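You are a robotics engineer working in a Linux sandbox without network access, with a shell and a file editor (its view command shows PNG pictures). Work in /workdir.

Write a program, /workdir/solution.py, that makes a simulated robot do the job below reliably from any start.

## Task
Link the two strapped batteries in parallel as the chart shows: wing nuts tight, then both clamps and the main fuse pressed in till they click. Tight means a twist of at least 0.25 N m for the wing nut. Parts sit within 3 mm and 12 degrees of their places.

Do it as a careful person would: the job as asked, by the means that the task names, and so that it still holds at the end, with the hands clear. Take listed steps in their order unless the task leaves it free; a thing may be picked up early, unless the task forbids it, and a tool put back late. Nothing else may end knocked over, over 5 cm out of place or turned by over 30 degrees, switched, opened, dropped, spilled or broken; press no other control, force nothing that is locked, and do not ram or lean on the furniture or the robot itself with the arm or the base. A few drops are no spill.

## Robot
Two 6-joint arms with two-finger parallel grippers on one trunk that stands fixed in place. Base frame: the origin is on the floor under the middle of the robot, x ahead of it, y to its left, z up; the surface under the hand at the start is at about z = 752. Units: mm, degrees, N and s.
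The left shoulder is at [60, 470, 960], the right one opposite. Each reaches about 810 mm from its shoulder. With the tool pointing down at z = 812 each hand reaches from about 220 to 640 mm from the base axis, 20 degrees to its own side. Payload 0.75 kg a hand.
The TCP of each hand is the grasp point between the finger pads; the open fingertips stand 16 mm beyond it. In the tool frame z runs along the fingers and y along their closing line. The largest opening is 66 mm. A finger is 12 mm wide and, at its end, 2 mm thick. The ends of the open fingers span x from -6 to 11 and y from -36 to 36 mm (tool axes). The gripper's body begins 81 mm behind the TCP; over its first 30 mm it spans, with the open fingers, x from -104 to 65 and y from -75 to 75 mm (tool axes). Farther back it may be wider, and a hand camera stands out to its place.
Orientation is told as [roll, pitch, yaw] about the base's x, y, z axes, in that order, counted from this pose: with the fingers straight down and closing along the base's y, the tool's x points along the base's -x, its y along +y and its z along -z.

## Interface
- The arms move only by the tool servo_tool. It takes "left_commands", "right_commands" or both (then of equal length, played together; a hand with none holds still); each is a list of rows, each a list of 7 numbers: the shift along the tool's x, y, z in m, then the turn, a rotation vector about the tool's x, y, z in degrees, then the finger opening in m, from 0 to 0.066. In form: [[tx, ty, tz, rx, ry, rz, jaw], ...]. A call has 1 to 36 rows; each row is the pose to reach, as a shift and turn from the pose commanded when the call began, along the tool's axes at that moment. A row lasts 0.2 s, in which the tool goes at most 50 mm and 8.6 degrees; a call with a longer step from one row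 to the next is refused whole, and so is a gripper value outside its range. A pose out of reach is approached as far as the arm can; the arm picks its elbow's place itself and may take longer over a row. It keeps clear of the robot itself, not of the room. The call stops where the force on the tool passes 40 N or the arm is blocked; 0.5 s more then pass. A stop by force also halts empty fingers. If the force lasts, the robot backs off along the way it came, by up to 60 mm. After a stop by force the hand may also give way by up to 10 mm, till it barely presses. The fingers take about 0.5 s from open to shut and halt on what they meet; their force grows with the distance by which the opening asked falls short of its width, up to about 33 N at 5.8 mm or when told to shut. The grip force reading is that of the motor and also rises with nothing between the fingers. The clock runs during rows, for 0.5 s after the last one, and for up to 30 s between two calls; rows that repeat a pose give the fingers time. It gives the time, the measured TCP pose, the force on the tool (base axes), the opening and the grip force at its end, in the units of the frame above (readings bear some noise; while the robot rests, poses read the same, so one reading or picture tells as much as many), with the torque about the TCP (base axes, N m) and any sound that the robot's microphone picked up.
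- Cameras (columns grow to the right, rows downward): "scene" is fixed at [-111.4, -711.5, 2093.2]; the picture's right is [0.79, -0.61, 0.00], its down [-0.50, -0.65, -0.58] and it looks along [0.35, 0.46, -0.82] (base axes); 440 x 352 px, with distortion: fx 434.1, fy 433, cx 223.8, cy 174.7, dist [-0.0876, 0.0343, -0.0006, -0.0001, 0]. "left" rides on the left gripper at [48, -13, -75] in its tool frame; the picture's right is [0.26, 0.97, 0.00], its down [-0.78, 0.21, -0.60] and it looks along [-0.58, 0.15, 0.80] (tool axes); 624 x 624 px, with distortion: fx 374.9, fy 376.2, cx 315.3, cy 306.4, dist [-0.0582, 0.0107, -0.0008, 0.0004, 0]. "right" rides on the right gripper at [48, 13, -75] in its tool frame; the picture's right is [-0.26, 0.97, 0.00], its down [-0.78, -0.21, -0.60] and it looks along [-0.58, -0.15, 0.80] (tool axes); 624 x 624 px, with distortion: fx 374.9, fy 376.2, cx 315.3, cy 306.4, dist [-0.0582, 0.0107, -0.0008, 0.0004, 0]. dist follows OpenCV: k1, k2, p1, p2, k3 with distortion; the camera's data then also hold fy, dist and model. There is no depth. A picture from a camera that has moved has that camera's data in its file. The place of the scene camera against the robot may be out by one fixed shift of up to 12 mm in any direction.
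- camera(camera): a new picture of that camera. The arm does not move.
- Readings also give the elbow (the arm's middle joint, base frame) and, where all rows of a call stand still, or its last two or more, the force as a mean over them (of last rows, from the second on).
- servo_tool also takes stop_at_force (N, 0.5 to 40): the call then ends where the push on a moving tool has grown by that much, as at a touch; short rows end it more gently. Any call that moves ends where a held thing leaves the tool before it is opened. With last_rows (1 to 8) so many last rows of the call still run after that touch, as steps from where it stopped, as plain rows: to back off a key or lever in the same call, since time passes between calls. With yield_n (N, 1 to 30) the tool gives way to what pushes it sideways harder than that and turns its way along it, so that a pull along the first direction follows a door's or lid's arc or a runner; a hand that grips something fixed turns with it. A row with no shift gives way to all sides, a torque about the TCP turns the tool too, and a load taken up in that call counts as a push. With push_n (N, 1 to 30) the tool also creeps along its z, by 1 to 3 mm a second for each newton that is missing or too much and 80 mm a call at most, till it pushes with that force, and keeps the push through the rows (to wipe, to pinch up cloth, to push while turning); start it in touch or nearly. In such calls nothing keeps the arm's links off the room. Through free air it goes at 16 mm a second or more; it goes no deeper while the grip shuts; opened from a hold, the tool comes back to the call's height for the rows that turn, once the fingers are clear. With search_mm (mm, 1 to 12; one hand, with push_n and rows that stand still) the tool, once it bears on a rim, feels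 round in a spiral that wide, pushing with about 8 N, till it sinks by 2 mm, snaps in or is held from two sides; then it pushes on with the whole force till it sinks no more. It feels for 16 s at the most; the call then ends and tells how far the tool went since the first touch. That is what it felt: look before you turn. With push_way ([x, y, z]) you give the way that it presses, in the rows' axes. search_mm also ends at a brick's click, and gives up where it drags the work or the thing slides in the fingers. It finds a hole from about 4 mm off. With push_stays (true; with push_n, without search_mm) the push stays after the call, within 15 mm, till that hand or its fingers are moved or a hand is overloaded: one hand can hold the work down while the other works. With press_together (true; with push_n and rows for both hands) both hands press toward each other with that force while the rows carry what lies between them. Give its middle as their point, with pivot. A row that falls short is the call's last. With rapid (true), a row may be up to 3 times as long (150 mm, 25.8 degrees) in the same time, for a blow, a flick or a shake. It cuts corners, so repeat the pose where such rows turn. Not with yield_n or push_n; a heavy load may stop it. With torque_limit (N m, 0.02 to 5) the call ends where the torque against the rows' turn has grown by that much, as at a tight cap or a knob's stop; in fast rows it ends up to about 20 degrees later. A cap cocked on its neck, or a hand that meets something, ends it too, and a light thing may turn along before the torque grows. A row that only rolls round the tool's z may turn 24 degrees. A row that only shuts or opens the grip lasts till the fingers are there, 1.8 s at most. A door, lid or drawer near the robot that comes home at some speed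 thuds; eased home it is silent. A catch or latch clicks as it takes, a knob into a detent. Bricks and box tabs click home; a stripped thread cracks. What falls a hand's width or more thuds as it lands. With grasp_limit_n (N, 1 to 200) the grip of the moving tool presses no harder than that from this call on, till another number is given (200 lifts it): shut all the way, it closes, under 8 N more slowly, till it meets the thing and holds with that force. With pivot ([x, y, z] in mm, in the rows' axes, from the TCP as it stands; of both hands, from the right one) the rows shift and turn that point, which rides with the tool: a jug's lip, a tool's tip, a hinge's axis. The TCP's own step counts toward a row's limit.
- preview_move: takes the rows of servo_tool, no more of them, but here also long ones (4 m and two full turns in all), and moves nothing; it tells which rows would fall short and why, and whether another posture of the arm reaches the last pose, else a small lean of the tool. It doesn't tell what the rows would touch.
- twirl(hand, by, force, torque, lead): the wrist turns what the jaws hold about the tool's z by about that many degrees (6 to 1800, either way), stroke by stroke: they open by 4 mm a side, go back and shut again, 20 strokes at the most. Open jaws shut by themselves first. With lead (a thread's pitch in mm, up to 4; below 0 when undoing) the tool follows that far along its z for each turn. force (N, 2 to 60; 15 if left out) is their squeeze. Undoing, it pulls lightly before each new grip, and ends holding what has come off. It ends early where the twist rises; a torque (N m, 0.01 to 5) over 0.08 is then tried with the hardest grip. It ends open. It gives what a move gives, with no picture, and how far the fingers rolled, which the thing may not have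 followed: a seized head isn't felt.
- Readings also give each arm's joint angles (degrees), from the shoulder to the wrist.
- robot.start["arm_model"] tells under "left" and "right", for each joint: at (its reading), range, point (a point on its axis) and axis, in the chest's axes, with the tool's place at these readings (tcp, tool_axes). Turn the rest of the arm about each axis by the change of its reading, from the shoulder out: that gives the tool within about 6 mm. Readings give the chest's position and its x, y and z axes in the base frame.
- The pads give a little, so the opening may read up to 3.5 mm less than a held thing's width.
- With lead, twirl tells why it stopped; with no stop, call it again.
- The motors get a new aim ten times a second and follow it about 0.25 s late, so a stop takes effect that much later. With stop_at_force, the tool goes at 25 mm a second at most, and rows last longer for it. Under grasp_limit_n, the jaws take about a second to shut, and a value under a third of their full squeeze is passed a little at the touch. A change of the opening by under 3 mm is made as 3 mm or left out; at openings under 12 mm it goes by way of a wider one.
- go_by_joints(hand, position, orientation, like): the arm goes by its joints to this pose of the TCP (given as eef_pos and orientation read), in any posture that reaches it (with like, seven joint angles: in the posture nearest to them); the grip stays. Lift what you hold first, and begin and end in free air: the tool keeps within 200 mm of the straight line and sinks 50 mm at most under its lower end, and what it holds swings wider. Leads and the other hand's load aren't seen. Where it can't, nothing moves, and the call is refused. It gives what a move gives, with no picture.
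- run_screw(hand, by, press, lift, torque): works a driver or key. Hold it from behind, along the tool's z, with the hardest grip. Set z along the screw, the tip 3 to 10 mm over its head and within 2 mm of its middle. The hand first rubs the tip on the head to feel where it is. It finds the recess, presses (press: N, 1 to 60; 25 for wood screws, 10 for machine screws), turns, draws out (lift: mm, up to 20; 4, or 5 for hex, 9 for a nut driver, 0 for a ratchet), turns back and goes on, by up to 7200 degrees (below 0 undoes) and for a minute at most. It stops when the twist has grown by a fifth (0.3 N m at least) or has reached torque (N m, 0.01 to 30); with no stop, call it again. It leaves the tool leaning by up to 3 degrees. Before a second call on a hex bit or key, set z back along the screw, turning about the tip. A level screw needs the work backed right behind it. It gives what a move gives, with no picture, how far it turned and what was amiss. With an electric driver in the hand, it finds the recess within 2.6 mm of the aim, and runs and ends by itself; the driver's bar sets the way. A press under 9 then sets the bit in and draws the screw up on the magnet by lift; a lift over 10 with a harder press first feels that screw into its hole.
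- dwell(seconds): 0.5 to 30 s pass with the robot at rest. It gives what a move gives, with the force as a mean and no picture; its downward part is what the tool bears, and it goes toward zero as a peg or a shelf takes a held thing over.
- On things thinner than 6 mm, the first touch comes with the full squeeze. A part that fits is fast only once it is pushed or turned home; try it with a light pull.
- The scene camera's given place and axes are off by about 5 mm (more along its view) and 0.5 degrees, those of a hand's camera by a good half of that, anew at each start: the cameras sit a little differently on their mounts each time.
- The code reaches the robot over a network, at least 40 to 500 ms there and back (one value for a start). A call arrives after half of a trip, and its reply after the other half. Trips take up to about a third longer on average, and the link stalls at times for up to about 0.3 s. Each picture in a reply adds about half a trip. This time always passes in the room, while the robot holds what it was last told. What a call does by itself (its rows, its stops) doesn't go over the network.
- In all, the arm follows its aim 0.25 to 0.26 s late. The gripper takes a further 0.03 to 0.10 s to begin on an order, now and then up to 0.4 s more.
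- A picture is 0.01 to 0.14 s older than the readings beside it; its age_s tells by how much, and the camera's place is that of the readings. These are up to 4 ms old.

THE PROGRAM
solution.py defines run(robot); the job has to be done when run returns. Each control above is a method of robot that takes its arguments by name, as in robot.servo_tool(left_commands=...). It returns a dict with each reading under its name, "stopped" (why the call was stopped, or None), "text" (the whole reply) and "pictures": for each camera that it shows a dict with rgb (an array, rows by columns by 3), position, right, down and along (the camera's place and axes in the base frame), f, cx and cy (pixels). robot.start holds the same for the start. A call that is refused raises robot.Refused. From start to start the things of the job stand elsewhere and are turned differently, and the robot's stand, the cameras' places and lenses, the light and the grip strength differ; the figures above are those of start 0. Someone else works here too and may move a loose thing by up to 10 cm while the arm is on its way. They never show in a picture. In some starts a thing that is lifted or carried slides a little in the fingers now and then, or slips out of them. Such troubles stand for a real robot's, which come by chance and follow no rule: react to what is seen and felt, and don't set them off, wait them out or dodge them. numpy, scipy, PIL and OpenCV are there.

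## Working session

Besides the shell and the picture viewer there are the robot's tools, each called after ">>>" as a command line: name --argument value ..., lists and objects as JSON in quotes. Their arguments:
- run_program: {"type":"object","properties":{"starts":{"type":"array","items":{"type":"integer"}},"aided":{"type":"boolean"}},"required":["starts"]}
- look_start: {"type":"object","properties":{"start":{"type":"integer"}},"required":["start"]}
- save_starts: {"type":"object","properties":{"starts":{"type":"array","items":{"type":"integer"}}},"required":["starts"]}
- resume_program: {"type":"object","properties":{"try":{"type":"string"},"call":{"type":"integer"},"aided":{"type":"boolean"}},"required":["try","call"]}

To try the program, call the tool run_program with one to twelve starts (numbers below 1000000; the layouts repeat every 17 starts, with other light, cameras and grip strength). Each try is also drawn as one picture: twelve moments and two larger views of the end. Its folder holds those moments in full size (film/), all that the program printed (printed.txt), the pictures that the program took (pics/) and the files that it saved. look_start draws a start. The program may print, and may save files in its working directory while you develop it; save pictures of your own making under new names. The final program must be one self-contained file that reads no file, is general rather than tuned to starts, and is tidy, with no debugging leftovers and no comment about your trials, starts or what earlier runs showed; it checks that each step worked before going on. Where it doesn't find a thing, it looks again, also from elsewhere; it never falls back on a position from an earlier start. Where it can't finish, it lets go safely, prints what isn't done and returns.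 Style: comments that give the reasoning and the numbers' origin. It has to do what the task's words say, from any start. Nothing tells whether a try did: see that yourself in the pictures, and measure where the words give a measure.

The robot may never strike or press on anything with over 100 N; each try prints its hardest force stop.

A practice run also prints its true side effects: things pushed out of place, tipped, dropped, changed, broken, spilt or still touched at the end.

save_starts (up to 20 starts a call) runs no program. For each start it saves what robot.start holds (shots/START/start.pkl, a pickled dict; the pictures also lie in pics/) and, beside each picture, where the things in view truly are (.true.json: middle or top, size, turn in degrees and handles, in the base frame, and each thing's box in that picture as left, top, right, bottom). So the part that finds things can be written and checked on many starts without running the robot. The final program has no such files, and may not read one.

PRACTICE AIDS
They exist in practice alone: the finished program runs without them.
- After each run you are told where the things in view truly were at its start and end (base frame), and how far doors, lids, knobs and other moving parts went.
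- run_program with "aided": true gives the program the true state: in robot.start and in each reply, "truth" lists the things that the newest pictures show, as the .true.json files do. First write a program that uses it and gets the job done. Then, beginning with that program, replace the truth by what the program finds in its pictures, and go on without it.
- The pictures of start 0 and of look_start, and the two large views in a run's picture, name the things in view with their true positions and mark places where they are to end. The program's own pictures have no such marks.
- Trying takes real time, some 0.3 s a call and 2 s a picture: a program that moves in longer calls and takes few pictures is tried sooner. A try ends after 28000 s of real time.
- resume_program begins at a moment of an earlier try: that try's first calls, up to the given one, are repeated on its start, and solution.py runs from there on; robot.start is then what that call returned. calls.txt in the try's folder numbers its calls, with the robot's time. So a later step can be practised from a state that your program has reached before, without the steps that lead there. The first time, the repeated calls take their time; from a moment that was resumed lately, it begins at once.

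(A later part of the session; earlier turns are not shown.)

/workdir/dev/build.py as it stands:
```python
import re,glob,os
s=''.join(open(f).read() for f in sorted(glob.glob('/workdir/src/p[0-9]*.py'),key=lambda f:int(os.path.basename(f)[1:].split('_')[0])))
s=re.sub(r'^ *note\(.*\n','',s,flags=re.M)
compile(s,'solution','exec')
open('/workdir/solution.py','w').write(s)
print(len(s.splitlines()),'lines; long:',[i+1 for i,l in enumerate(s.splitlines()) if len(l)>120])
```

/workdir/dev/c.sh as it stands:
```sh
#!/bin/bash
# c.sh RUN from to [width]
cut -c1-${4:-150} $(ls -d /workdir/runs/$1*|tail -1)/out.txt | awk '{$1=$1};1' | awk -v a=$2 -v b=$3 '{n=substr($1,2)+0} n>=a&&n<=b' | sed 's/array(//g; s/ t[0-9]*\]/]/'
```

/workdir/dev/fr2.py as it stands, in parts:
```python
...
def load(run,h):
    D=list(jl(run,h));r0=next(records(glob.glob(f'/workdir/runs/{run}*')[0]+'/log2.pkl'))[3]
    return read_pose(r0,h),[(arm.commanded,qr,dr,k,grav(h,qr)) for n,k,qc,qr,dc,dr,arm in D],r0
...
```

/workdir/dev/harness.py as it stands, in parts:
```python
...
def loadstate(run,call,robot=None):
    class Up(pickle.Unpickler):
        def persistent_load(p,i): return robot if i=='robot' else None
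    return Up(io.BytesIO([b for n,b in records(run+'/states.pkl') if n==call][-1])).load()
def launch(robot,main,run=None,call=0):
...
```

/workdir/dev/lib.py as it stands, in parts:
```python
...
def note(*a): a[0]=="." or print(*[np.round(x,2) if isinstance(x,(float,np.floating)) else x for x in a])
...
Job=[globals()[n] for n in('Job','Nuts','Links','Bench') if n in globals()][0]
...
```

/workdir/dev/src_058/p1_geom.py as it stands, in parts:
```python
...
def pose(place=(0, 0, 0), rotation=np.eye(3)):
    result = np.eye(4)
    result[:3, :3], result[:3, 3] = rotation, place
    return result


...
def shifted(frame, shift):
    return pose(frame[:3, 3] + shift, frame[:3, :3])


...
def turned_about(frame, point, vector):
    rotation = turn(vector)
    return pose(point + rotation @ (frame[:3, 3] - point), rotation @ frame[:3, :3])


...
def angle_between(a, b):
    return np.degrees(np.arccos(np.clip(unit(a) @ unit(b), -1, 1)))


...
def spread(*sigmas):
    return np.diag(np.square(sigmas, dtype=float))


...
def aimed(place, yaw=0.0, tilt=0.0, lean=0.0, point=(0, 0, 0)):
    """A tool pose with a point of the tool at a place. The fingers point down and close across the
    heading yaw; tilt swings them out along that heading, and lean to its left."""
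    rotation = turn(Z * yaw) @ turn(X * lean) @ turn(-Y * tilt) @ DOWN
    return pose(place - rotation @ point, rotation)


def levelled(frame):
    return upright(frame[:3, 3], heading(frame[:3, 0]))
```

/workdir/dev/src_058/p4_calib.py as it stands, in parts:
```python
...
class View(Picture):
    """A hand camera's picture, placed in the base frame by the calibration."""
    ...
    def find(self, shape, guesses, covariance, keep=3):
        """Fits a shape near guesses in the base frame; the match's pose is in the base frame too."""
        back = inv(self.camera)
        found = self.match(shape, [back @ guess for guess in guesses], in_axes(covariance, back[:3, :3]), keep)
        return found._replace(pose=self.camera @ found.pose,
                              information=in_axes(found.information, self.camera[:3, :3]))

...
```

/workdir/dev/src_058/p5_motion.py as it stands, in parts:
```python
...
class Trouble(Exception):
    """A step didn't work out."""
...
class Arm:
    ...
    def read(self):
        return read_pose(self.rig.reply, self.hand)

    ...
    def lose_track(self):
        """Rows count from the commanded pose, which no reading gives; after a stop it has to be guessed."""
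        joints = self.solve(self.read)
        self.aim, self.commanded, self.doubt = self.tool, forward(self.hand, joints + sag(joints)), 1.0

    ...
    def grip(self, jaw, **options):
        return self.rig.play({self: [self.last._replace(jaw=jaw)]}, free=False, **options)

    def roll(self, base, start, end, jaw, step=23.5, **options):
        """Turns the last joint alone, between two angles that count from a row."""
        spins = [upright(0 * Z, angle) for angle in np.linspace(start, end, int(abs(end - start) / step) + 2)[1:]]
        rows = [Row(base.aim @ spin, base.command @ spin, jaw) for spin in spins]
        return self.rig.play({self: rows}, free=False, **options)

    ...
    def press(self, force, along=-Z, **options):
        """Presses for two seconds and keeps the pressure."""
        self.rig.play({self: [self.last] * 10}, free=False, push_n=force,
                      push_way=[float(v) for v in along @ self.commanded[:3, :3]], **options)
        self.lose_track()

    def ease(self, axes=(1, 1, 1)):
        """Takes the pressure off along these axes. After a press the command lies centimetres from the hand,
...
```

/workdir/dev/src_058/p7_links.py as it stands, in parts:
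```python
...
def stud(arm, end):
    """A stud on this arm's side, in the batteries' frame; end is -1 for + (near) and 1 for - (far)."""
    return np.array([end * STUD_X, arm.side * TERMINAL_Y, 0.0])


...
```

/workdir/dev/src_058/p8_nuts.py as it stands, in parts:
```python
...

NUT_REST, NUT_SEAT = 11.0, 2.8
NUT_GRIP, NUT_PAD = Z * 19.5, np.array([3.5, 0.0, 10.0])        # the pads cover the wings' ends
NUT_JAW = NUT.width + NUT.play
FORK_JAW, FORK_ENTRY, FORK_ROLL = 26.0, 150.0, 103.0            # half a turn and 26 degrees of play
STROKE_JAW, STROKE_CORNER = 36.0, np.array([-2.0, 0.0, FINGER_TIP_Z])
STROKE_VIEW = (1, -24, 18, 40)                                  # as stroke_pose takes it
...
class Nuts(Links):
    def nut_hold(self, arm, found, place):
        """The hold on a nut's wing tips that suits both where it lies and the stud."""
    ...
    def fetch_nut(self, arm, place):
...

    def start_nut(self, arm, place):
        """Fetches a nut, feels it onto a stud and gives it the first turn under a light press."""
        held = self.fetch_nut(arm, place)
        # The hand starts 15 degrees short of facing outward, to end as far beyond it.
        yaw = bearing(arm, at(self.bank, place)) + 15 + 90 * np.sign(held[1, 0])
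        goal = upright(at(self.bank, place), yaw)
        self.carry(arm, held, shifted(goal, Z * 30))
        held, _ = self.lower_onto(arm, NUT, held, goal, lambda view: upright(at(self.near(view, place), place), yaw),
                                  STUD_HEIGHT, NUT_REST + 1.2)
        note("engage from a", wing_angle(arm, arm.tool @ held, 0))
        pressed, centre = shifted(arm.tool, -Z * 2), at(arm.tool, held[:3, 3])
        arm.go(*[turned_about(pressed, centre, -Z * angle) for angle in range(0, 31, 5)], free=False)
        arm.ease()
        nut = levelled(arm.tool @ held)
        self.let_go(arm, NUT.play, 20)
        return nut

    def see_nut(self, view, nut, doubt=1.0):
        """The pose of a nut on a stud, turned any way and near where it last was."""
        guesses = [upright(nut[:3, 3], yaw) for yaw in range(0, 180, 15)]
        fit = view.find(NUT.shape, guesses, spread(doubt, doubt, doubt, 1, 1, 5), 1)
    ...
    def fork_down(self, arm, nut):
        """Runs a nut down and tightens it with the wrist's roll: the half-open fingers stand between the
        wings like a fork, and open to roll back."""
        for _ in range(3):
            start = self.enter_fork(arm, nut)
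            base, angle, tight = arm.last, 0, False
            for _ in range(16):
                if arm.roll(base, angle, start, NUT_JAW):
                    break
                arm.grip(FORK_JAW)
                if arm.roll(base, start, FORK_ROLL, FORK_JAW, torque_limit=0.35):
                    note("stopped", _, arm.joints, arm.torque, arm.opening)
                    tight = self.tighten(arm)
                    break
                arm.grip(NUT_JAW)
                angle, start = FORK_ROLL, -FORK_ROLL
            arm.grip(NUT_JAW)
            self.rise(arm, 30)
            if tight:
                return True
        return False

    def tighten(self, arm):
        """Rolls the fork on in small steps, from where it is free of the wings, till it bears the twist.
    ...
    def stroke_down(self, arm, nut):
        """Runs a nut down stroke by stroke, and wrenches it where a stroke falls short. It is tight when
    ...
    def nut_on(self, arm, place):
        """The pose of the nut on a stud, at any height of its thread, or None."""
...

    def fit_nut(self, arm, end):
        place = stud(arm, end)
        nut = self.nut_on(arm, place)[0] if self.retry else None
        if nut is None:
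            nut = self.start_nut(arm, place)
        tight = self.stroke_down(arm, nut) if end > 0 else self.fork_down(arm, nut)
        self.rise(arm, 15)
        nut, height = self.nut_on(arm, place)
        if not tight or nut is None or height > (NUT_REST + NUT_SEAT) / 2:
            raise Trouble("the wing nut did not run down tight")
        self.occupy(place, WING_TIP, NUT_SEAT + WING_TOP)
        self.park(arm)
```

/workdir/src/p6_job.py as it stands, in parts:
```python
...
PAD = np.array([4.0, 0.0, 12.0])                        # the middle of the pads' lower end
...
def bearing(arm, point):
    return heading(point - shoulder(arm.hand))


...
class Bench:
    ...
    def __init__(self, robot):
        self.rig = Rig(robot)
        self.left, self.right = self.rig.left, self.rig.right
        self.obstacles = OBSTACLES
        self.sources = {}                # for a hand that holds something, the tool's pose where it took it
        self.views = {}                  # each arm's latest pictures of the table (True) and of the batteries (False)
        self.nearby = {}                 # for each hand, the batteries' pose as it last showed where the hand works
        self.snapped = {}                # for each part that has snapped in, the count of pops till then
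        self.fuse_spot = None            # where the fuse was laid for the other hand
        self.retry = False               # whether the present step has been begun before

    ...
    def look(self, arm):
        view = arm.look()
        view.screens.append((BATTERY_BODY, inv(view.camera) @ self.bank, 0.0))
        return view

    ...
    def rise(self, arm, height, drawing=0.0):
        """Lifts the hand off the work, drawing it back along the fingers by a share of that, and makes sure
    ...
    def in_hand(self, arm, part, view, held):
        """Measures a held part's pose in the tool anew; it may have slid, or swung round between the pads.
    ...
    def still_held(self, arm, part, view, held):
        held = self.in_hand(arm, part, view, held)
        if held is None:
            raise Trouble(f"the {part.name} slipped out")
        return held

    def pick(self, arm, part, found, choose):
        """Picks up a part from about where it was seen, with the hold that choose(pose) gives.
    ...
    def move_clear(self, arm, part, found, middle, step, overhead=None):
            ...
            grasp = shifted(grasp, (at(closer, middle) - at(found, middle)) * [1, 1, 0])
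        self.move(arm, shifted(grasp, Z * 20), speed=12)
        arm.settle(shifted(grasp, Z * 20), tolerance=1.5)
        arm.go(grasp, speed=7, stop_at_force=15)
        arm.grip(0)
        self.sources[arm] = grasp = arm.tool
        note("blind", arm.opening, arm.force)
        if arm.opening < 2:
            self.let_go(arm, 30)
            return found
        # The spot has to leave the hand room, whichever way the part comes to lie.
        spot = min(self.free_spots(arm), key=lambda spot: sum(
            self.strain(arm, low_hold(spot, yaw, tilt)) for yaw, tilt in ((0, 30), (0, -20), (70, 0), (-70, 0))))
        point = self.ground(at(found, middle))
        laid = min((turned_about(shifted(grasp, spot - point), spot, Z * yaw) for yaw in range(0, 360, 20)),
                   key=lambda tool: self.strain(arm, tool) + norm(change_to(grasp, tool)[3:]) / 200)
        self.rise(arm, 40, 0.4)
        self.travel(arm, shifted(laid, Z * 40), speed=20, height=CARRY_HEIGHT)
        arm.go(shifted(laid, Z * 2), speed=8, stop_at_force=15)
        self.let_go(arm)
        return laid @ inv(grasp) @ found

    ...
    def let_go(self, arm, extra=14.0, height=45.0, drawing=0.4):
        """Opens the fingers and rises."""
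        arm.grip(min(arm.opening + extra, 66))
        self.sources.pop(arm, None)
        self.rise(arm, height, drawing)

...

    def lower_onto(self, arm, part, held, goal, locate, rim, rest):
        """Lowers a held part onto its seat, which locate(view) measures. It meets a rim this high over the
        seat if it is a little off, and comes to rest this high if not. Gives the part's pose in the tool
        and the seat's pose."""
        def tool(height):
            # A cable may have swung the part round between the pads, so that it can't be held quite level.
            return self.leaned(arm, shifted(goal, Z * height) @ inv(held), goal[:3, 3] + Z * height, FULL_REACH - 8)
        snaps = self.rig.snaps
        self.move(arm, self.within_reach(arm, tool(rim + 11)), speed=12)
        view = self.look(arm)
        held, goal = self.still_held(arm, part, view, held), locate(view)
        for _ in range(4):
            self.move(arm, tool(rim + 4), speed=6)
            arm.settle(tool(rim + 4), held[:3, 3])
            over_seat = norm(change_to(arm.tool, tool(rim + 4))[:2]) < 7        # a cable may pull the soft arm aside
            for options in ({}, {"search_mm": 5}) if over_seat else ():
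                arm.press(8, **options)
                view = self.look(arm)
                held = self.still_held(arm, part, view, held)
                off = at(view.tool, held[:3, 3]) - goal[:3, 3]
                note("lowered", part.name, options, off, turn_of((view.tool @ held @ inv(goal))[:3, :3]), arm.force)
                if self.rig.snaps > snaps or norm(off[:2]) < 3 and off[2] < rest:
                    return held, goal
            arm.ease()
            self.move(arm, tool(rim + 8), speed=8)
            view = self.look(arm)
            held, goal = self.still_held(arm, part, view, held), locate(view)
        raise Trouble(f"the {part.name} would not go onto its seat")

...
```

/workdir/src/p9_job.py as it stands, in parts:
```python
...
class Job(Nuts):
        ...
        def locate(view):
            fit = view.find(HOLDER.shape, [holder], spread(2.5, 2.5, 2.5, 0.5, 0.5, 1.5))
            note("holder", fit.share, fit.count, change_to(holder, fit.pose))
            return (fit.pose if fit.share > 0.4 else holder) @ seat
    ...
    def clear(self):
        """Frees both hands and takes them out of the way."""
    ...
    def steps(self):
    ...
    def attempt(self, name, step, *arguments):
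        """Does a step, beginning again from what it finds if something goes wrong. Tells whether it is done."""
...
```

View /workdir/view/a.png

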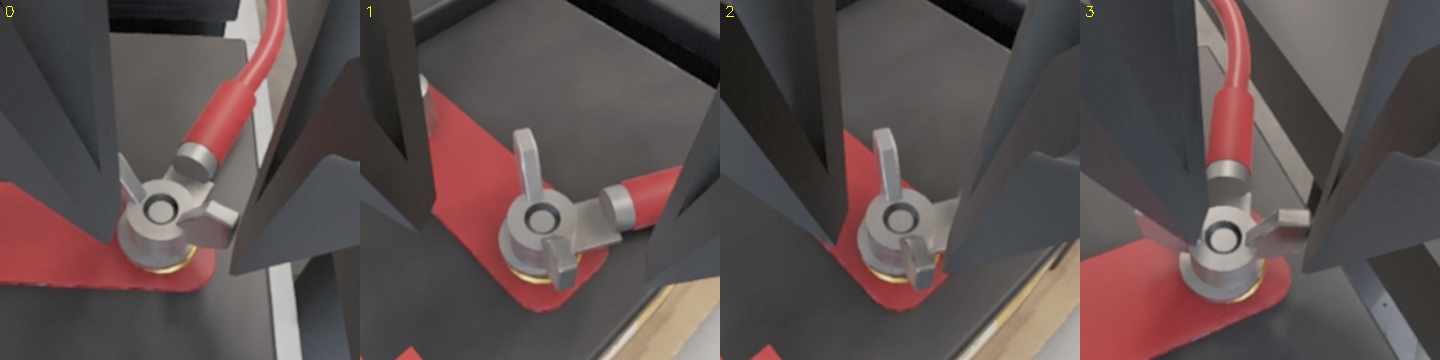

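```bash
cd /workdir && python - <<'E'
import glob,re,numpy as np
H=[[float(x) for x in m] for f in glob.glob('runs/0[56][05789]_*/out.txt') for m in re.findall(r'nut on ([\d.]+) ([\d.]+) ([-\d.]+)',open(f).read())]
H=np.array(H);print(len(H),np.percentile(H[:,2],[0,1,5,50,95,99,100]).round(1),np.percentile(H[:,0],[0,5,50]).round(2))
E
grep -n "def on_dark" -A8 src/*.py; grep -n "^Part\|Part = " -B3 -A6 src/p3_models.py | head -40; grep -n "is NUT\|NUT.name" src/*; for s in 237 230; do grep -n "==\|engage" runs/060_start$s/out.txt | cut -c1-70 | sed -n 4,12p; done
```

```text
194 [-0.1  0.7  2.   3.1  4.1  4.7  4.9] [0.27 0.68 0.75]
src/p3_models.py:169:def on_dark(part):
src/p3_models.py-170-    return part._replace(**ON_DARK.get(part.name, {}))
131-# What the search needs to know of a part: its colour, points of it that show this colour, points
132-# beside it that don't, its pose when it lies on the level z = 0, and the turn that leaves it alike.
133-# The fingers read its width when they hold it, and open wider by the play to take it.
134:Part = namedtuple("Part", "name shape colour inside outside rest period width play")
135-
136-BATTERIES = battery_shape()
137-BATTERY_BODY = Shape().block(box((-165, 165), (-186, 186), (-TABLE_BELOW_WASHERS, -4)), HIDDEN, HIDDEN)
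138-NUT = Part("wing nut", nut_shape(), DARK, [(0, 0, 10)], circle(23, 5, range(0, 360, 10)), pose(), 180, 37, 11)
139-FUSE = Part("fuse", fuse_shape(), YELLOW, [(0, 0, 0), (12, 0, 0), (-12, 0, 0)],
140-            [(26, 0, 4), (-26, 0, 4)], pose(Z * FUSE_RADIUS), 180, 21.5, 14)
src/p6_job.py:297:        return on_stud and (part.name == NUT.name or part is LUGS[DARK] and at(inv(self.bank), point)[0, 0] < 0)
src/p6_job.py:321:            return self.on_table(arm, points) if table else self.on_top(points, 12 * (part is NUT))
src/p6_job.py:382:        elif part.name == NUT.name or norm(miss / [2, 2, 3]) > 1:
49:[199 t298] == the nut on the right - stud
55:[225 t336] engage from a 75.05
72:[403 t621] == the nut on the right + stud
79:[430 t664] engage from a 74.16
87:[511 t794] == the nut on the left - stud
96:[540 t850] engage from a 78.37
117:[745 t1181] == the nut on the left + stud
124:[773 t1223] engage from a 74.69
131:[855 t1355] == the red clamp
43:[203 t268] == the nut on the right - stud
49:[226 t299] engage from a 76.03
67:[371 t507] == the nut on the right + stud
74:[400 t542] engage from a 74.58
82:[483 t660] == the nut on the left - stud
91:[509 t702] engage from a 76.68
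102:[679 t946] == the nut on the left + stud
109:[705 t980] engage from a 74.55
116:[782 t1094] == the red clamp
```

```bash
cd /workdir && python - <<'E'
def sub(f,a,b):
    s=open(f).read(); assert s.count(a)==1,(f,a,s.count(a)); open(f,'w').write(s.replace(a,b))
sub('src/p6_job.py','''    def lower_onto(self, arm, part, held, goal, locate, rim, rest):
        """Lowers a held part onto its seat, which locate(view) measures. It meets a rim this high over the
        seat if it is a little off, and comes to rest this high if not. Gives the part's pose in the tool
        and the seat's pose."""''','''    def lower_onto(self, arm, part, held, goal, locate, rim, rest, slant=180.0):
        """Lowers a held part onto its seat, which locate(view) measures. It meets a rim this high over the
        seat if it is a little off, and comes to rest this high if not, leaning by the slant at most.
        Gives the part's pose in the tool and the seat's pose."""''')
sub('src/p6_job.py','''                if self.rig.snaps > snaps or norm(off[:2]) < 3 and off[2] < rest:
                    return held, goal
''','''                if self.rig.snaps == snaps and angle_between((view.tool @ held)[:3, 2], goal[:3, 2]) > slant:
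                    break
                if self.rig.snaps > snaps or norm(off[:2]) < 3 and off[2] < rest:
                    return held, goal
''')
sub('src/p6_job.py','''        self.fuse_spot = None ''','''        self.threaded = set()            # the studs, as (arm, end), whose nut has been seen to stand on the thread
        self.fuse_spot = None ''')
sub('src/p8_nuts.py','''NUT_REST, NUT_SEAT = 11.0, 2.8
''','''NUT_REST, NUT_SEAT = 11.0, 2.8
NUT_HALFWAY = (NUT_REST + NUT_SEAT) / 2                         # the camera tells a nut's height within 3 mm
NUT_SLANT = 8.0                                                 # cocked farther, it may slide past the thread
LOOSE_NUT = NUT._replace(name="loose wing nut")                 # the only kind that may be taken off a stud
''')
sub('src/p8_nuts.py','''    def start_nut(self, arm, place):
        """Fetches a nut, feels it onto a stud and gives it the first turn under a light press."""
        held = self.fetch_nut(arm, place)
''','''    def start_nut(self, arm, place, held):
        """Feels a held nut onto a stud and gives it the first turn under a light press. Gives its pose."""
''')
sub('src/p8_nuts.py','STUD_HEIGHT, NUT_REST + 1.2)','STUD_HEIGHT, NUT_REST + 1.2, NUT_SLANT)')
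sub('src/p8_nuts.py','''        nut = levelled(arm.tool @ held)
        self.let_go(arm, NUT.play, 20)
        return nut
''','''        self.let_go(arm, NUT.play, 20)
        nut, height = self.nut_on(arm, place)
        if nut is None or height < NUT_HALFWAY:
            raise Trouble("the wing nut did not take the thread")
        return nut
''')
sub('src/p8_nuts.py','''            if tight:
                return True
        return False

    def tighten''','''            # A fork that has crept 5 mm off loses a wing under load. It is then set anew, where the nut is now.
            nut = None if tight else self.nut_on(arm, stud(arm, -1))[0]
            if nut is None:
                break
        return tight

    def tighten''')
sub('src/p8_nuts.py','''        nut = self.nut_on(arm, place)[0] if self.retry else None
        if nut is None:
            nut = self.start_nut(arm, place)
''','''        nut, height = self.nut_on(arm, place) if self.retry else (None, None)
        if nut is None:
            self.threaded.discard((arm, end))
            nut = self.start_nut(arm, place, self.fetch_nut(arm, place))
        elif height < NUT_HALFWAY and (arm, end) not in self.threaded:
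            # Down without having been turned, it has slid past the thread. If it won't lift, it is on it after all.
            held = self.pick(arm, LOOSE_NUT, nut, lambda found: self.nut_hold(arm, found, place))
            nut, height = self.nut_on(arm, place) if held is None else (self.start_nut(arm, place, held), NUT_REST)
        if nut is None:
            raise Trouble("a wing nut is no longer on its stud")
        if height is None or height > NUT_HALFWAY:
            self.threaded.add((arm, end))
''')
sub('src/p8_nuts.py','height > (NUT_REST + NUT_SEAT) / 2:','height > NUT_HALFWAY:')
E
cat > dev/t80.py <<'E'
from harness import *
import json
job=loadstate('/workdir/runs/060_start237',772); arm=job.left
def view(n):
    j=json.load(open(f'/workdir/runs/059_start237/pics/{n}_left.json'))
    d={k:(np.array(v) if isinstance(v,list) else v) for k,v in j.items()}
    rgb=cv2.imread(f'/workdir/runs/059_start237/pics/{n}_left.png')[...,::-1]
    d['rgb']=np.clip(np.rint(rgb*arm.balance),0,255).astype(np.uint8)
    return View(d,job.rig.calibration,'left',arm.joints,37)
v=view(825)
gs=[v.tool@inv(aimed(NUT_GRIP,90,t,0,NUT_PAD)) for t in range(0,60,5)]
f=v.find(NUT.shape,gs,spread(2,2,2,3,3,4));held=inv(v.tool)@f.pose;print(f.share,f.count)
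for n in (833,836):
    v=view(n);held=job.in_hand(arm,NUT,v,held);p=v.tool@held
    print(n,p[:3,3],angle_between(p[:3,2],Z))
    f=v.find(NUT.shape,[v.tool@turned_about(held,PAD,Y*a) for a in range(-30,31,10)],spread(2,2,2,4,4,4));print('  best',f.share,f.count,f.pose[:3,3],angle_between(f.pose[:3,2],Z))
E
cd dev && python t80.py
```

```text
0.8416324321099798 131.29465940915685
held 0.78 121 [ 1.68 -0.22 -0.4   1.23  5.16  0.3 ] 36.6
833 [277.77  71.78 931.91] 5.503588166775177
  best 0.5193522966980973 74.78673072452602 [276.08  73.   934.59] 10.49808292505267
held 0.71 111 [ 4.14  0.36 -2.04 -0.45 16.23  0.04] 36.6
836 [276.1   74.53 925.62] 21.44731576255747
  best 0.8108146412071475 110.27079120417207 [275.06  75.31 927.74] 23.898179976621932
```

```bash
cd /workdir && python - <<'E'
s=open('src/p8_nuts.py').read()
i=s.index('    def fit_nut(self, arm, end):'); j=s.index('        tight = self.stroke_down(arm, nut)')
s=s[:i]+'''    def thread_nut(self, arm, end):
        """Gets a nut onto a stud's thread, unless an earlier attempt has. Gives its pose."""
        place = stud(arm, end)
        nut, height = self.nut_on(arm, place) if self.retry else (None, None)
        if nut is None:
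            self.threaded.discard((arm, end))
            nut = self.start_nut(arm, place, self.fetch_nut(arm, place))
        elif height < NUT_HALFWAY and (arm, end) not in self.threaded:
            # Down without having been turned, it has slid past the thread, and is lifted to be started anew.
            held = self.pick(arm, LOOSE_NUT, nut, lambda found: self.nut_hold(arm, found, place))
            if held is None:
                self.threaded.add((arm, end))                   # it may be fast after all
                raise Trouble("a wing nut that seemed loose could not be lifted")
            nut = self.start_nut(arm, place, held)
        self.threaded.add((arm, end))
        return nut

    def fit_nut(self, arm, end):
        place, nut = stud(arm, end), self.thread_nut(arm, end)
'''+s[j:]
open('src/p8_nuts.py','w').write(s)
s=open('src/p6_job.py').read()
s=s.replace("whose nut has been seen to stand on the thread","whose nut is known to be on the thread")
open('src/p6_job.py','w').write(s)
E
cat dev/lib.py | head -20
cat > dev/cock.py <<'E'
def main(job,r):
    # first: the nut is lowered cocked and accepted (as in 059/237); then the normal steps
    orig=Job.lower_onto; state={'n':0,'todo':True}
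    def bad(self,arm,part,held,goal,locate,rim,rest,slant=180.0):
        if part.name=='wing nut' and state['todo']:
            state['todo']=False
            held,goal=orig(self,arm,part,held,goal,locate,rim,rest,slant)
            # lift a little, cock by 20 degrees and push on
            arm.ease()
            base=at(arm.tool,held[:3,3])
            sense=1 if angle_between(arm.tool[:3,2],-Z)>30 else -1
            arm.go(turned_about(arm.tool,base,sense*20*way(bearing(arm,base)+90)),speed=5,spin=4,free=False)
            arm.press(12)
            v=self.look(arm);held=self.still_held(arm,part,v,held)
            note('cocked',angle_between((v.tool@held)[:3,2],Z),at(v.tool,held[:3,3])-goal[:3,3])
            return held,goal
        return orig(self,arm,part,held,goal,locate,rim,rest,slant)
    Job.lower_onto=bad
    job.threaded=set(); job.fuse_spot=None
    for step in job.steps()[3:5]:
        state['todo']=True
        if not job.attempt(*step): break
E
dev/use.sh cock 060_start230 203
```

```text
import sys,pickle,glob,json,os
sys.path.insert(0,'/workdir/dev')
for _f in sorted(glob.glob('/workdir/src/p[0-9]*.py'),key=lambda f:int(os.path.basename(f)[1:].split('_')[0])): exec(compile(open(_f).read(),_f,'exec'))
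from mont import mont
np.set_printoptions(linewidth=200,suppress=True,precision=2)
CAM=dict(f=374.9,fy=376.2,cx=315.3,cy=306.4,dist=[-0.0582,0.0107,-0.0008,0.0004,0])
def mkpic(bgr): return Picture({**CAM,'rgb':bgr[...,::-1]})
def draw(pic,items,centre=None,half=80,scale=3,gamma=.75):
    im=(255*(pic.rgb[...,::-1]/255.)**gamma).astype(np.uint8)
    if centre is None: c=np.array([312,312]);half=312
    else: c=np.round(centre).astype(int)
    o=c-half;M=np.array([[scale,0,-o[0]*scale],[0,scale,-o[1]*scale]],float);n=int(2*half*scale)
    im=cv2.warpAffine(im,M,(n,n),flags=cv2.INTER_CUBIC if scale>1 else cv2.INTER_AREA)
    for sh,fr in items:
        _,_,px,nm,kd=pic.outline(sh,fr)
        if not len(px): continue
        off,w=pic.edges(px,nm,kd,2)
        for p,a,b in zip(px,off,w): cv2.circle(im,tuple(np.round((p-o)*scale*16).astype(int)),16 if scale>1.5 else 8,(0,255,0) if abs(a)<1 and b>.2 else (255,0,255),-1,cv2.LINE_AA,4)
    return cv2.rotate(im,cv2.ROTATE_180)
def fit_geometry(build,g0,views,prior,reaches=(8,5,3,2,2),gs=None,verbose=True):
```

>>> resume_program --try "060_start230" --call 203 --aided true

```text
start 230: the program ran to its end; ended at 1464 s after 581 calls; force stops 4, the hardest at 44 N; side effects: none; picture: runs/068_start230/film.png
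truly, at the start (base frame, mm): red ring lug middle [283.0, -250.0, 746.0], turned -123.0 degrees; red ring lug middle [269.0, -413.0, 746.0], turned 113.0 degrees; black ring lug middle [273.0, 515.0, 746.0], turned -67.0 degrees; black ring lug middle [260.0, 352.0, 746.0], turned 57.0 degrees; wing nut middle [346.0, -251.0, 751.0], turned 5.0 degrees; wing nut middle [464.0, -189.0, 751.0], turned -18.0 degrees; red push-on clamp middle [607.0, -436.0, 752.0], turned -176.0 degrees; wing nut middle [371.0, 344.0, 751.0], turned 14.0 degrees; wing nut middle [419.0, 396.0, 751.0], turned -8.0 degrees; black push-on clamp middle [597.0, 587.0, 752.0], turned -3.0 degrees; main fuse middle [560.0, 477.0, 759.0], turned 4.0 degrees; red link middle [251.0, -329.0, 745.0]; black link middle [292.0, 431.0, 745.0]
truly, at the end (base frame, mm): red ring lug middle [276.0, 152.0, 929.0], turned -118.0 degrees; red ring lug middle [275.0, -11.0, 929.0], turned 118.0 degrees; black ring lug middle [564.0, 151.0, 929.0], turned -62.0 degrees; black ring lug middle [564.0, -12.0, 929.0], turned 62.0 degrees; wing nut middle [512.0, -68.0, 927.0], turned -20.0 degrees; wing nut middle [555.0, -30.0, 937.0], turned -67.0 degrees; red push-on clamp middle [607.0, -436.0, 752.0], turned -176.0 degrees; wing nut middle [371.0, 344.0, 751.0], turned 14.0 degrees; wing nut middle [419.0, 396.0, 751.0], turned -8.0 degrees; black push-on clamp middle [597.0, 587.0, 752.0], turned -3.0 degrees; main fuse middle [560.0, 477.0, 759.0], turned 4.0 degrees; black feed middle [496.0, 481.0, 745.0]; red feed middle [481.0, -336.0, 745.0]; fuse rest middle [560.0, 475.0, 746.0], turned 4.0 degrees; red link middle [250.0, 70.0, 924.0]
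```

```bash
cd /workdir; dev/c.sh 068 0 2000 | grep -v "scan \|lying\|^.*\] \. " | cut -c1-170 | head -90
```

```text
[203] == the nut on the right - stud
[209] again wing nut 0.82 148 [ 1.9 3.1 -2.7 -0.1 -0.5 0.2]
[212] take 0.79 143.23 [ 0.43 0.39 0.31 0.08 -0.14 0.35]
[214] at grasp [ 1.05 0.93 -0.16 -0.71 1.47 0.9 ] [ 19.2 28.2 127.1 65. 40.6 -135.3] [-2.4 -1.7 0.1]
[222] near 0.52 23 [-1.09 -0.45 -2.41]
[229] lowered wing nut {} [ 4.69 1.82 12.28] [ 1.09 -0.89 -0.55] [2.1 2.4 8.4]
[230] < servo_tool the right tool went since the first touch: [-3.7, 0.3, -2.1] | stopped in row 10 (right hand): it sank and bears again, or i
[232] lowered wing nut {'search_mm': 5} [ 0.73 1.11 10.11] [-0.03 -0.61 -1.73] [-1.4 -0.6 3.1]
[242] cocked 17.41 [-21.15 -13.46 2.76]
[242] engage from a 79.71
[251] not risen [-0.81 -0.65 -7.26 -1.01 0.9 -0.19] [7.7 6.4 0.9]
[255] near 0.47 26 [-1.34 -0.59 -2.24]
[255] nut on 0.36 59.09 1.01 159.76 (108, 934.0, 0)
[255] Trouble with the nut on the right - stud: the wing nut did not take the thread.
[258] == the nut on the right - stud
[261] near 0.5 29 [-1.18 -0.4 -2.29]
[261] nut on 0.33 54.32 2.6 161.11 (108, 934.0, 0)
[270] again wing nut 0.86 155 [ 0.2 3.6 -2.9 -0.2 -0.3 1.3]
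[273] take 0.84 151.14 [ 0.36 0.06 0.31 -0.12 -0.14 0.12]
[275] at grasp [-0.18 0.27 -1.06 0.49 -0.52 -0.07] [ 25.6 36. 109.4 75.7 28. -115.8] [ 1.8 -0.6 1.4]
[289] lowered wing nut {} [0.79 1.25 9.56] [-0.18 -0.34 -1.11] [1. 0.3 8.4]
[289] engage from a 76.25
[296] not risen [ -2.67 0.94 -15.94 -1.31 1.29 0.11] [ 0.6 -0.1 -2.9]
[300] nut on 0.78 140.42 9.87 105.14 (105, 944.0, 0)
[303] nut 0.76 134 [ 0.31 0.16 -0.51] h 7.41 a 103.82 true (105, 944.0, 0)
[327] sweep sweep 2.58 298.72 45.14
[327] wrench [-27, 27] a 45.14 from -43.0 to -29.86
[332] shut 38.0 [-1.72 1.55 0.36 0.6 -0.21 0.25] [-3.6 -5. 5. ] [-0.01 0.03 -0.01]
[333] swung 36.8 [-1.01 0.89 -3.25 -0.25 -0.09 0.49] [-3.5 -0.3 -0.9] [-0.04 -0.14 0.08]
[338] gain 9.8 0.08
[374] sweep sweep 2.98 1019.27 48.68
[374] wrench [-27, 27] a 48.68 from -43.0 to -26.32
[379] shut 38.0 [-1.39 -0.15 -0.45 1.15 0.13 0.08] [-3.7 -1.8 3.7] [-0.01 0.04 0. ]
[380] swung 36.8 [-0.94 0.24 -3.29 -0.64 -0.52 0.59] [ 5.1 5.5 -2.3] [-0.2 -0.26 0.09]
[385] gain 10.96 0.09
[417] < servo_tool stopped in row 5 (right hand): the force on the tool changed by as much as was asked; the commanded pose now lies on the row
[419] poke poke -13.13 1748.93 45.21
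[419] wrench [-27, 27] a 45.21 from -43.0 to -29.79
[424] shut 38.0 [-1.71 0.47 -0.43 0.12 0.19 0.18] [-4. -4.5 7.3] [ 0.06 -0.08 -0.11]
[425] swung 36.8 [-1.43 0.33 -3.47 -0.52 0.18 0.23] [-6.5 -2.8 -0.9] [ 0. -0.2 -0.02]
[427] not risen [-0.09 -0.19 -6.19 -0.31 0.68 -0.28] [ 0.5 0.9 -2.5]
[431] gain 11.44 -0.02
[446] < servo_tool stopped in row 6 (right hand): the force on the tool changed by as much as was asked; the commanded pose now lies on the row
[451] < servo_tool stopped in row 6 (right hand): the force on the tool changed by as much as was asked; the commanded pose now lies on the row
[453] poke poke 0.7 2146.89 83.86
[453] wrench [-27, 27] a 83.86 from -27.0 to 3.0
[458] shut 34.2 [-1.6 0.59 -0.83 0.74 -0.33 -0.14] [-0.6 -1.5 2.5] [-0.08 -0.08 0.17]
[459] swung 35.4 [ 0.36 1.36 -0.71 0.07 -0.2 0.62] [ 3.2 2.2 -4.4] [ 0.14 -0.01 0.6 ]
[464] gain 26.6 0.6
[468] near 0.49 31 [-1.56 -1.44 -1.86]
[468] nut on 0.74 134.74 2.02 106.68 (109, 937.0, 0)
[469] == the nut on the right + stud
[502] move clear 5.18 [ 23.65 60.23 51.87 -10.06 49.81 -151.74]
[506] again wing nut 0.31 40 [-11.1 9.1 -0.1 -0.1 0. 8. ]
[511] < servo_tool stopped in row 2 (right hand): the force on the tool changed by as much as was asked; the commanded pose now lies on the row
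[512] blind 0.0 [ 2.5 1. -0.9]
[517] move clear 2.57 [ 23.56 59.54 53.27 -13.56 50.84 -140.8 ]
[520] again wing nut 0.28 34 [-12.7 4. 4.3 0.2 -0.2 -0.5]
[525] < servo_tool stopped in row 3 (right hand): the force on the tool changed by as much as was asked; the commanded pose now lies on the row
[526] blind 6.1 [-5.6 -3.3 7.6]
[527] < servo_tool stopped in row 5 (right hand): the force on the tool passed its limit at 42 N (the readings are from after the stop); the co
[527] not risen [ 3.01 -0.85 -39.66 0.12 0.06 0.23] [ 4.8 0.8 -1. ]
[528] < servo_tool stopped in row 5 (right hand): the force on the tool passed its limit at 43 N (the readings are from after the stop); the co
[528] not risen [ 3.03 -0.86 -39.66 0.14 0.17 0.14] [ 4.3 0.3 -0.4]
[529] < servo_tool stopped in row 5 (right hand): the force on the tool passed its limit at 44 N (the readings are from after the stop); the co
[529] not risen [ 3.01 -0.8 -39.66 0.14 0.17 0.05] [3.9 1.9 0.2]
[530] < servo_tool stopped in row 5 (right hand): the force on the tool passed its limit at 40 N (the readings are from after the stop); the co
[530] not risen [ 3. -0.83 -39.56 0.12 0.07 0.14] [3.5 0.8 0.4]
[530] Trouble with the nut on the right + stud: the right hand is caught.
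[535] < servo_tool stopped in row 1 (right hand): the held thing left the tool; the commanded pose is now the measured one
[538] == the nut on the right + stud
[541] nut on 0.27 51.45 1.3 37.29 (83, 927.0, 118)
[574] again wing nut 0.29 52 [ 2.6 5.3 2.4 -0.1 0.2 0.8]
[574] askew 0.32 61 [-2.6 3.6 11.1 1.1 16.1 2.9]
[577] again wing nut 0.24 43 [ 6.3 6.2 -0.3 -0.1 -0.7 -1.9]
[577] askew 0.24 42 [ 2. 5.1 12.9 1. -5.1 -5.4]
[580] again wing nut 0.24 41 [-4. 1. 0.9 -0.2 -0.4 -1.1]
[580] askew 0.23 43 [ 2.2 -17.8 3.8 17.6 -20.5 -4.9]
[595] move clear 64.56 [54.73 68.64 11.31 -1.74 50.08 2.24]
[598] move clear 75.62 [ 56.33 68.83 11.31 -17.68 52.69 23. ]
[598] Trouble with the nut on the right + stud: no wing nut was found that can be picked up.
[601] == the nut on the right + stud
[604] nut on 0.29 55.14 0.88 149.57 (84, 927.0, 118)
[637] again wing nut 0.23 41 [-6.6 3.4 -0.8 -0.1 -0.4 2.6]
[637] askew 0.24 37 [-7.3 11.6 -7.3 3.6 1.9 -9.9]
[652] move clear 138.64 [64.15 68.93 11.31 7.38 50.23 -9.51]
[655] move clear 159.93 [ 60.37 69.36 11.31 25.77 55.7 -34.05]
[655] Trouble with the nut on the right + stud: no wing nut was found that can be picked up.
[658] == the nut on the right + stud
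[661] nut on 0.28 48.23 0.7 26.58 (83, 927.0, 118)
```

```bash
cd /workdir && python - <<'E'
def sub(f,a,b):
    s=open(f).read(); assert s.count(a)==1,(f,a,s.count(a)); open(f,'w').write(s.replace(a,b))
sub('src/p6_job.py','''            self.let_go(arm, 30)
            return found
''','''            self.let_go(arm, 30)
            return found
        if arm.go(shifted(arm.aim, Z * 15), speed=5, stop_at_force=18):     # it has taken hold of something fixed
            self.let_go(arm, 30)
            return None
''')
E
cat > solution.py <<'E'
import sys; sys.path.insert(0,'/workdir/dev')
from harness import *
def main(job,r):
    job.rig.reply=r.start; job.threaded=set(); job.fuse_spot=None
    for a in (job.left,job.right): a.jaw=min(a.opening,66); a.lose_track()
    arm=job.left; arm.grip(48); job.rise(arm,40)
    arm.roll(arm.last,0,100,48); job.clear()
    for k in range(3):
        job.retry=True
        try: job.fit_nut(arm,-1); print('done'); break
        except Trouble as t: print('Trouble',t); job.clear()
def run(robot): launch(robot,main,'060_start237',780)
E
```

```text
(no output)
```

>>> resume_program --try "059_start237" --call 793 --aided true

```text
start 237: the program ran to its end; ended at 1408 s after 88 calls; force stops 0; side effects: none; picture: runs/069_start237/film.png
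truly, at the start (base frame, mm): red ring lug middle [290.0, -340.0, 746.0], turned -120.0 degrees; red ring lug middle [284.0, -503.0, 746.0], turned 115.0 degrees; black ring lug middle [337.0, 461.0, 746.0], turned -77.0 degrees; black ring lug middle [294.0, 304.0, 746.0], turned 47.0 degrees; wing nut middle [379.0, -304.0, 751.0], turned -31.0 degrees; wing nut middle [295.0, -418.0, 751.0], turned 30.0 degrees; red push-on clamp middle [621.0, -500.0, 752.0], turned 180.0 degrees; wing nut middle [428.0, 278.0, 751.0], turned -14.0 degrees; wing nut middle [397.0, 334.0, 751.0], turned -5.0 degrees; black push-on clamp middle [553.0, 475.0, 752.0], turned -4.0 degrees; main fuse middle [588.0, 402.0, 759.0], turned 28.0 degrees; red link middle [261.0, -420.0, 745.0]
truly, at the end (base frame, mm): red ring lug middle [276.0, 52.0, 929.0], turned -117.0 degrees; red ring lug middle [277.0, -112.0, 929.0], turned 117.0 degrees; black ring lug middle [564.0, 52.0, 929.0], turned -63.0 degrees; black ring lug middle [564.0, -112.0, 929.0], turned 62.0 degrees; wing nut middle [285.0, -130.0, 937.0], turned 116.0 degrees; wing nut middle [555.0, -130.0, 937.0], turned 103.0 degrees; red push-on clamp middle [621.0, -500.0, 752.0], turned 180.0 degrees; wing nut middle [285.0, 70.0, 937.0], turned 22.0 degrees; wing nut middle [555.0, 70.0, 937.0], turned 26.0 degrees; black push-on clamp middle [553.0, 475.0, 752.0], turned -4.0 degrees; main fuse middle [588.0, 402.0, 759.0], turned 28.0 degrees; red feed middle [485.0, -421.0, 745.0]; black feed middle [475.0, 368.0, 745.0]; fuse rest middle [589.0, 400.0, 746.0], turned 28.0 degrees; red link middle [251.0, -30.0, 928.0]
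```

```bash
cd /workdir; dev/c.sh 069 0 2000 | grep -v "^.*\] \. " | cut -c1-170 | head -50; dev/c.sh 068 469 503 | cut -c1-150 | grep -v scan
```

```text
[789] nut on 0.78 147.8 4.18 49.24 (49, 938.0, 3)
[792] again loose wing nut 0.87 156 [-0.4 -1.1 -0. 1.7 -1.3 0.6]
[795] take 0.8 142.45 [-0.03 -0.52 0.22 0.22 -0.58 -0.73]
[796] at grasp [-0.56 -0.79 0.74 0.04 0.18 -0.23] [59.5 20.4 81.6 5.5 76.1 41.7] [ 0.4 -0.5 1.7]
[800] held 0.84 127 [-1.76 -1.67 4.39 1.61 0.11 0.29] 36.6
[801] < servo_tool stopped in row 3 (left hand): the held thing left the tool; the commanded pose is now the measured one
[801] Trouble the left arm was stopped: stopped in row 3 (left hand): the held thing left the tool; the commanded pose is now the measured one
[807] nut on 0.82 147.03 7.68 50.96 (52, 942.0, 0)
[810] nut 0.79 142 [-0.16 0.49 0.9 ] h 8.52 a 51.38 true (52, 942.0, 0)
[815] fork [-0.21 0.44 -0.66 0.67 0.05 -0.13]
[850] < servo_tool stopped in row 5 (left hand): the torque grew by the amount asked; the commanded pose is now the measured one
[850] stopped 8 [59. 19.8 82.4 6. 75.6 46.6] [-0.06 -0.02 -0.02] 25.9
[860] tighten 24 [0.05 0.04 0.05 0.02 0.04 0.08 0.07 0.15 1.14] [58.9 19.8 82.4 5.9 75.1 26.1] [-0.3 -3.5 -2.2] 26.3
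[867] nut on 0.78 139.8 3.05 97.92 (97, 937.0, 0)
[868] done
[868] real 147
[469] == the nut on the right + stud
[490] lying [ 663. -241. 747.8] 0.41 50 119 [ 656.62 -241.24 746.91]
[493] lying [ 603. -698.5 747.8] 0.22 38 49 [ 596.81 -689.88 752.82]
[496] lying [ 510. -529. 747.8] 0.3 37 90 [ 529.39 -539.3 752.77]
[499] lying [ 511.5 -619. 747.8] 0.2 37 0 [ 519.56 -642.43 753.06]
[502] lying [ 663. -289. 747.8] 0.38 49 180 [ 643.9 -272.4 749.83]
[502] move clear 5.18 [ 23.65 60.23 51.87 -10.06 49.81 -151.74]
```

```bash
cd /workdir && python dev/build.py && python dev/lint.py; wc solution.py; awk 'length>120' solution.py | wc -l; diff dev/final_059.py solution.py
```

```text
2442 lines; long: []
unused def run
undefined set()
  2442  16783 130556 solution.py
0
1279a1280
>         self.threaded = set()            # the studs, as (arm, end), whose nut is known to be on the thread
1663a1665,1667
>         if arm.go(shifted(arm.aim, Z * 15), speed=5, stop_at_force=18):     # it has taken hold of something fixed
>             self.let_go(arm, 30)
>             return None
1702c1706
<     def lower_onto(self, arm, part, held, goal, locate, rim, rest):
---
>     def lower_onto(self, arm, part, held, goal, locate, rim, rest, slant=180.0):
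1704,1705c1708,1709
<         seat if it is a little off, and comes to rest this high if not. Gives the part's pose in the tool
<         and the seat's pose."""
---
>         seat if it is a little off, and comes to rest this high if not, leaning by the slant at most.
>         Gives the part's pose in the tool and the seat's pose."""
1721a1726,1727
>                 if self.rig.snaps == snaps and angle_between((view.tool @ held)[:3, 2], goal[:3, 2]) > slant:
>                     break
1917a1924,1926
> NUT_HALFWAY = (NUT_REST + NUT_SEAT) / 2                         # the camera tells a nut's height within 3 mm
> NUT_SLANT = 8.0                                                 # cocked farther, it may slide past the thread
> LOOSE_NUT = NUT._replace(name="loose wing nut")                 # the only kind that may be taken off a stud
2028,2030c2037,2038
<     def start_nut(self, arm, place):
<         """Fetches a nut, feels it onto a stud and gives it the first turn under a light press."""
<         held = self.fetch_nut(arm, place)
---
>     def start_nut(self, arm, place, held):
>         """Feels a held nut onto a stud and gives it the first turn under a light press. Gives its pose."""
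2036c2044
<                                   STUD_HEIGHT, NUT_REST + 1.2)
---
>                                   STUD_HEIGHT, NUT_REST + 1.2, NUT_SLANT)
2040d2047
<         nut = levelled(arm.tool @ held)
2041a2049,2051
>         nut, height = self.nut_on(arm, place)
>         if nut is None or height < NUT_HALFWAY:
>             raise Trouble("the wing nut did not take the thread")
2087,2089c2097,2101
<             if tight:
<                 return True
<         return False
---
>             # A fork that has crept 5 mm off loses a wing under load. It is then set anew, where the nut is now.
>             nut = None if tight else self.nut_on(arm, stud(arm, -1))[0]
>             if nut is None:
>                 break
>         return tight
2212c2224,2225
<     def fit_nut(self, arm, end):
---
>     def thread_nut(self, arm, end):
>         """Gets a nut onto a stud's thread, unless an earlier attempt has. Gives its pose."""
2214c2227
<         nut = self.nut_on(arm, place)[0] if self.retry else None
---
>         nut, height = self.nut_on(arm, place) if self.retry else (None, None)
2216c2229,2242
<             nut = self.start_nut(arm, place)
---
>             self.threaded.discard((arm, end))
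>             nut = self.start_nut(arm, place, self.fetch_nut(arm, place))
>         elif height < NUT_HALFWAY and (arm, end) not in self.threaded:
>             # Down without having been turned, it has slid past the thread, and is lifted to be started anew.
>             held = self.pick(arm, LOOSE_NUT, nut, lambda found: self.nut_hold(arm, found, place))
>             if held is None:
>                 self.threaded.add((arm, end))                   # it may be fast after all
>                 raise Trouble("a wing nut that seemed loose could not be lifted")
>             nut = self.start_nut(arm, place, held)
>         self.threaded.add((arm, end))
>         return nut
> 
>     def fit_nut(self, arm, end):
>         place, nut = stud(arm, end), self.thread_nut(arm, end)
2220c2246
<         if not tight or nut is None or height > (NUT_REST + NUT_SEAT) / 2:
---
>         if not tight or nut is None or height > NUT_HALFWAY:
```

```bash
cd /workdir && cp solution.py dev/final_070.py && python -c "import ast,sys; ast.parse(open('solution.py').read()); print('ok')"
```

```text
ok
```

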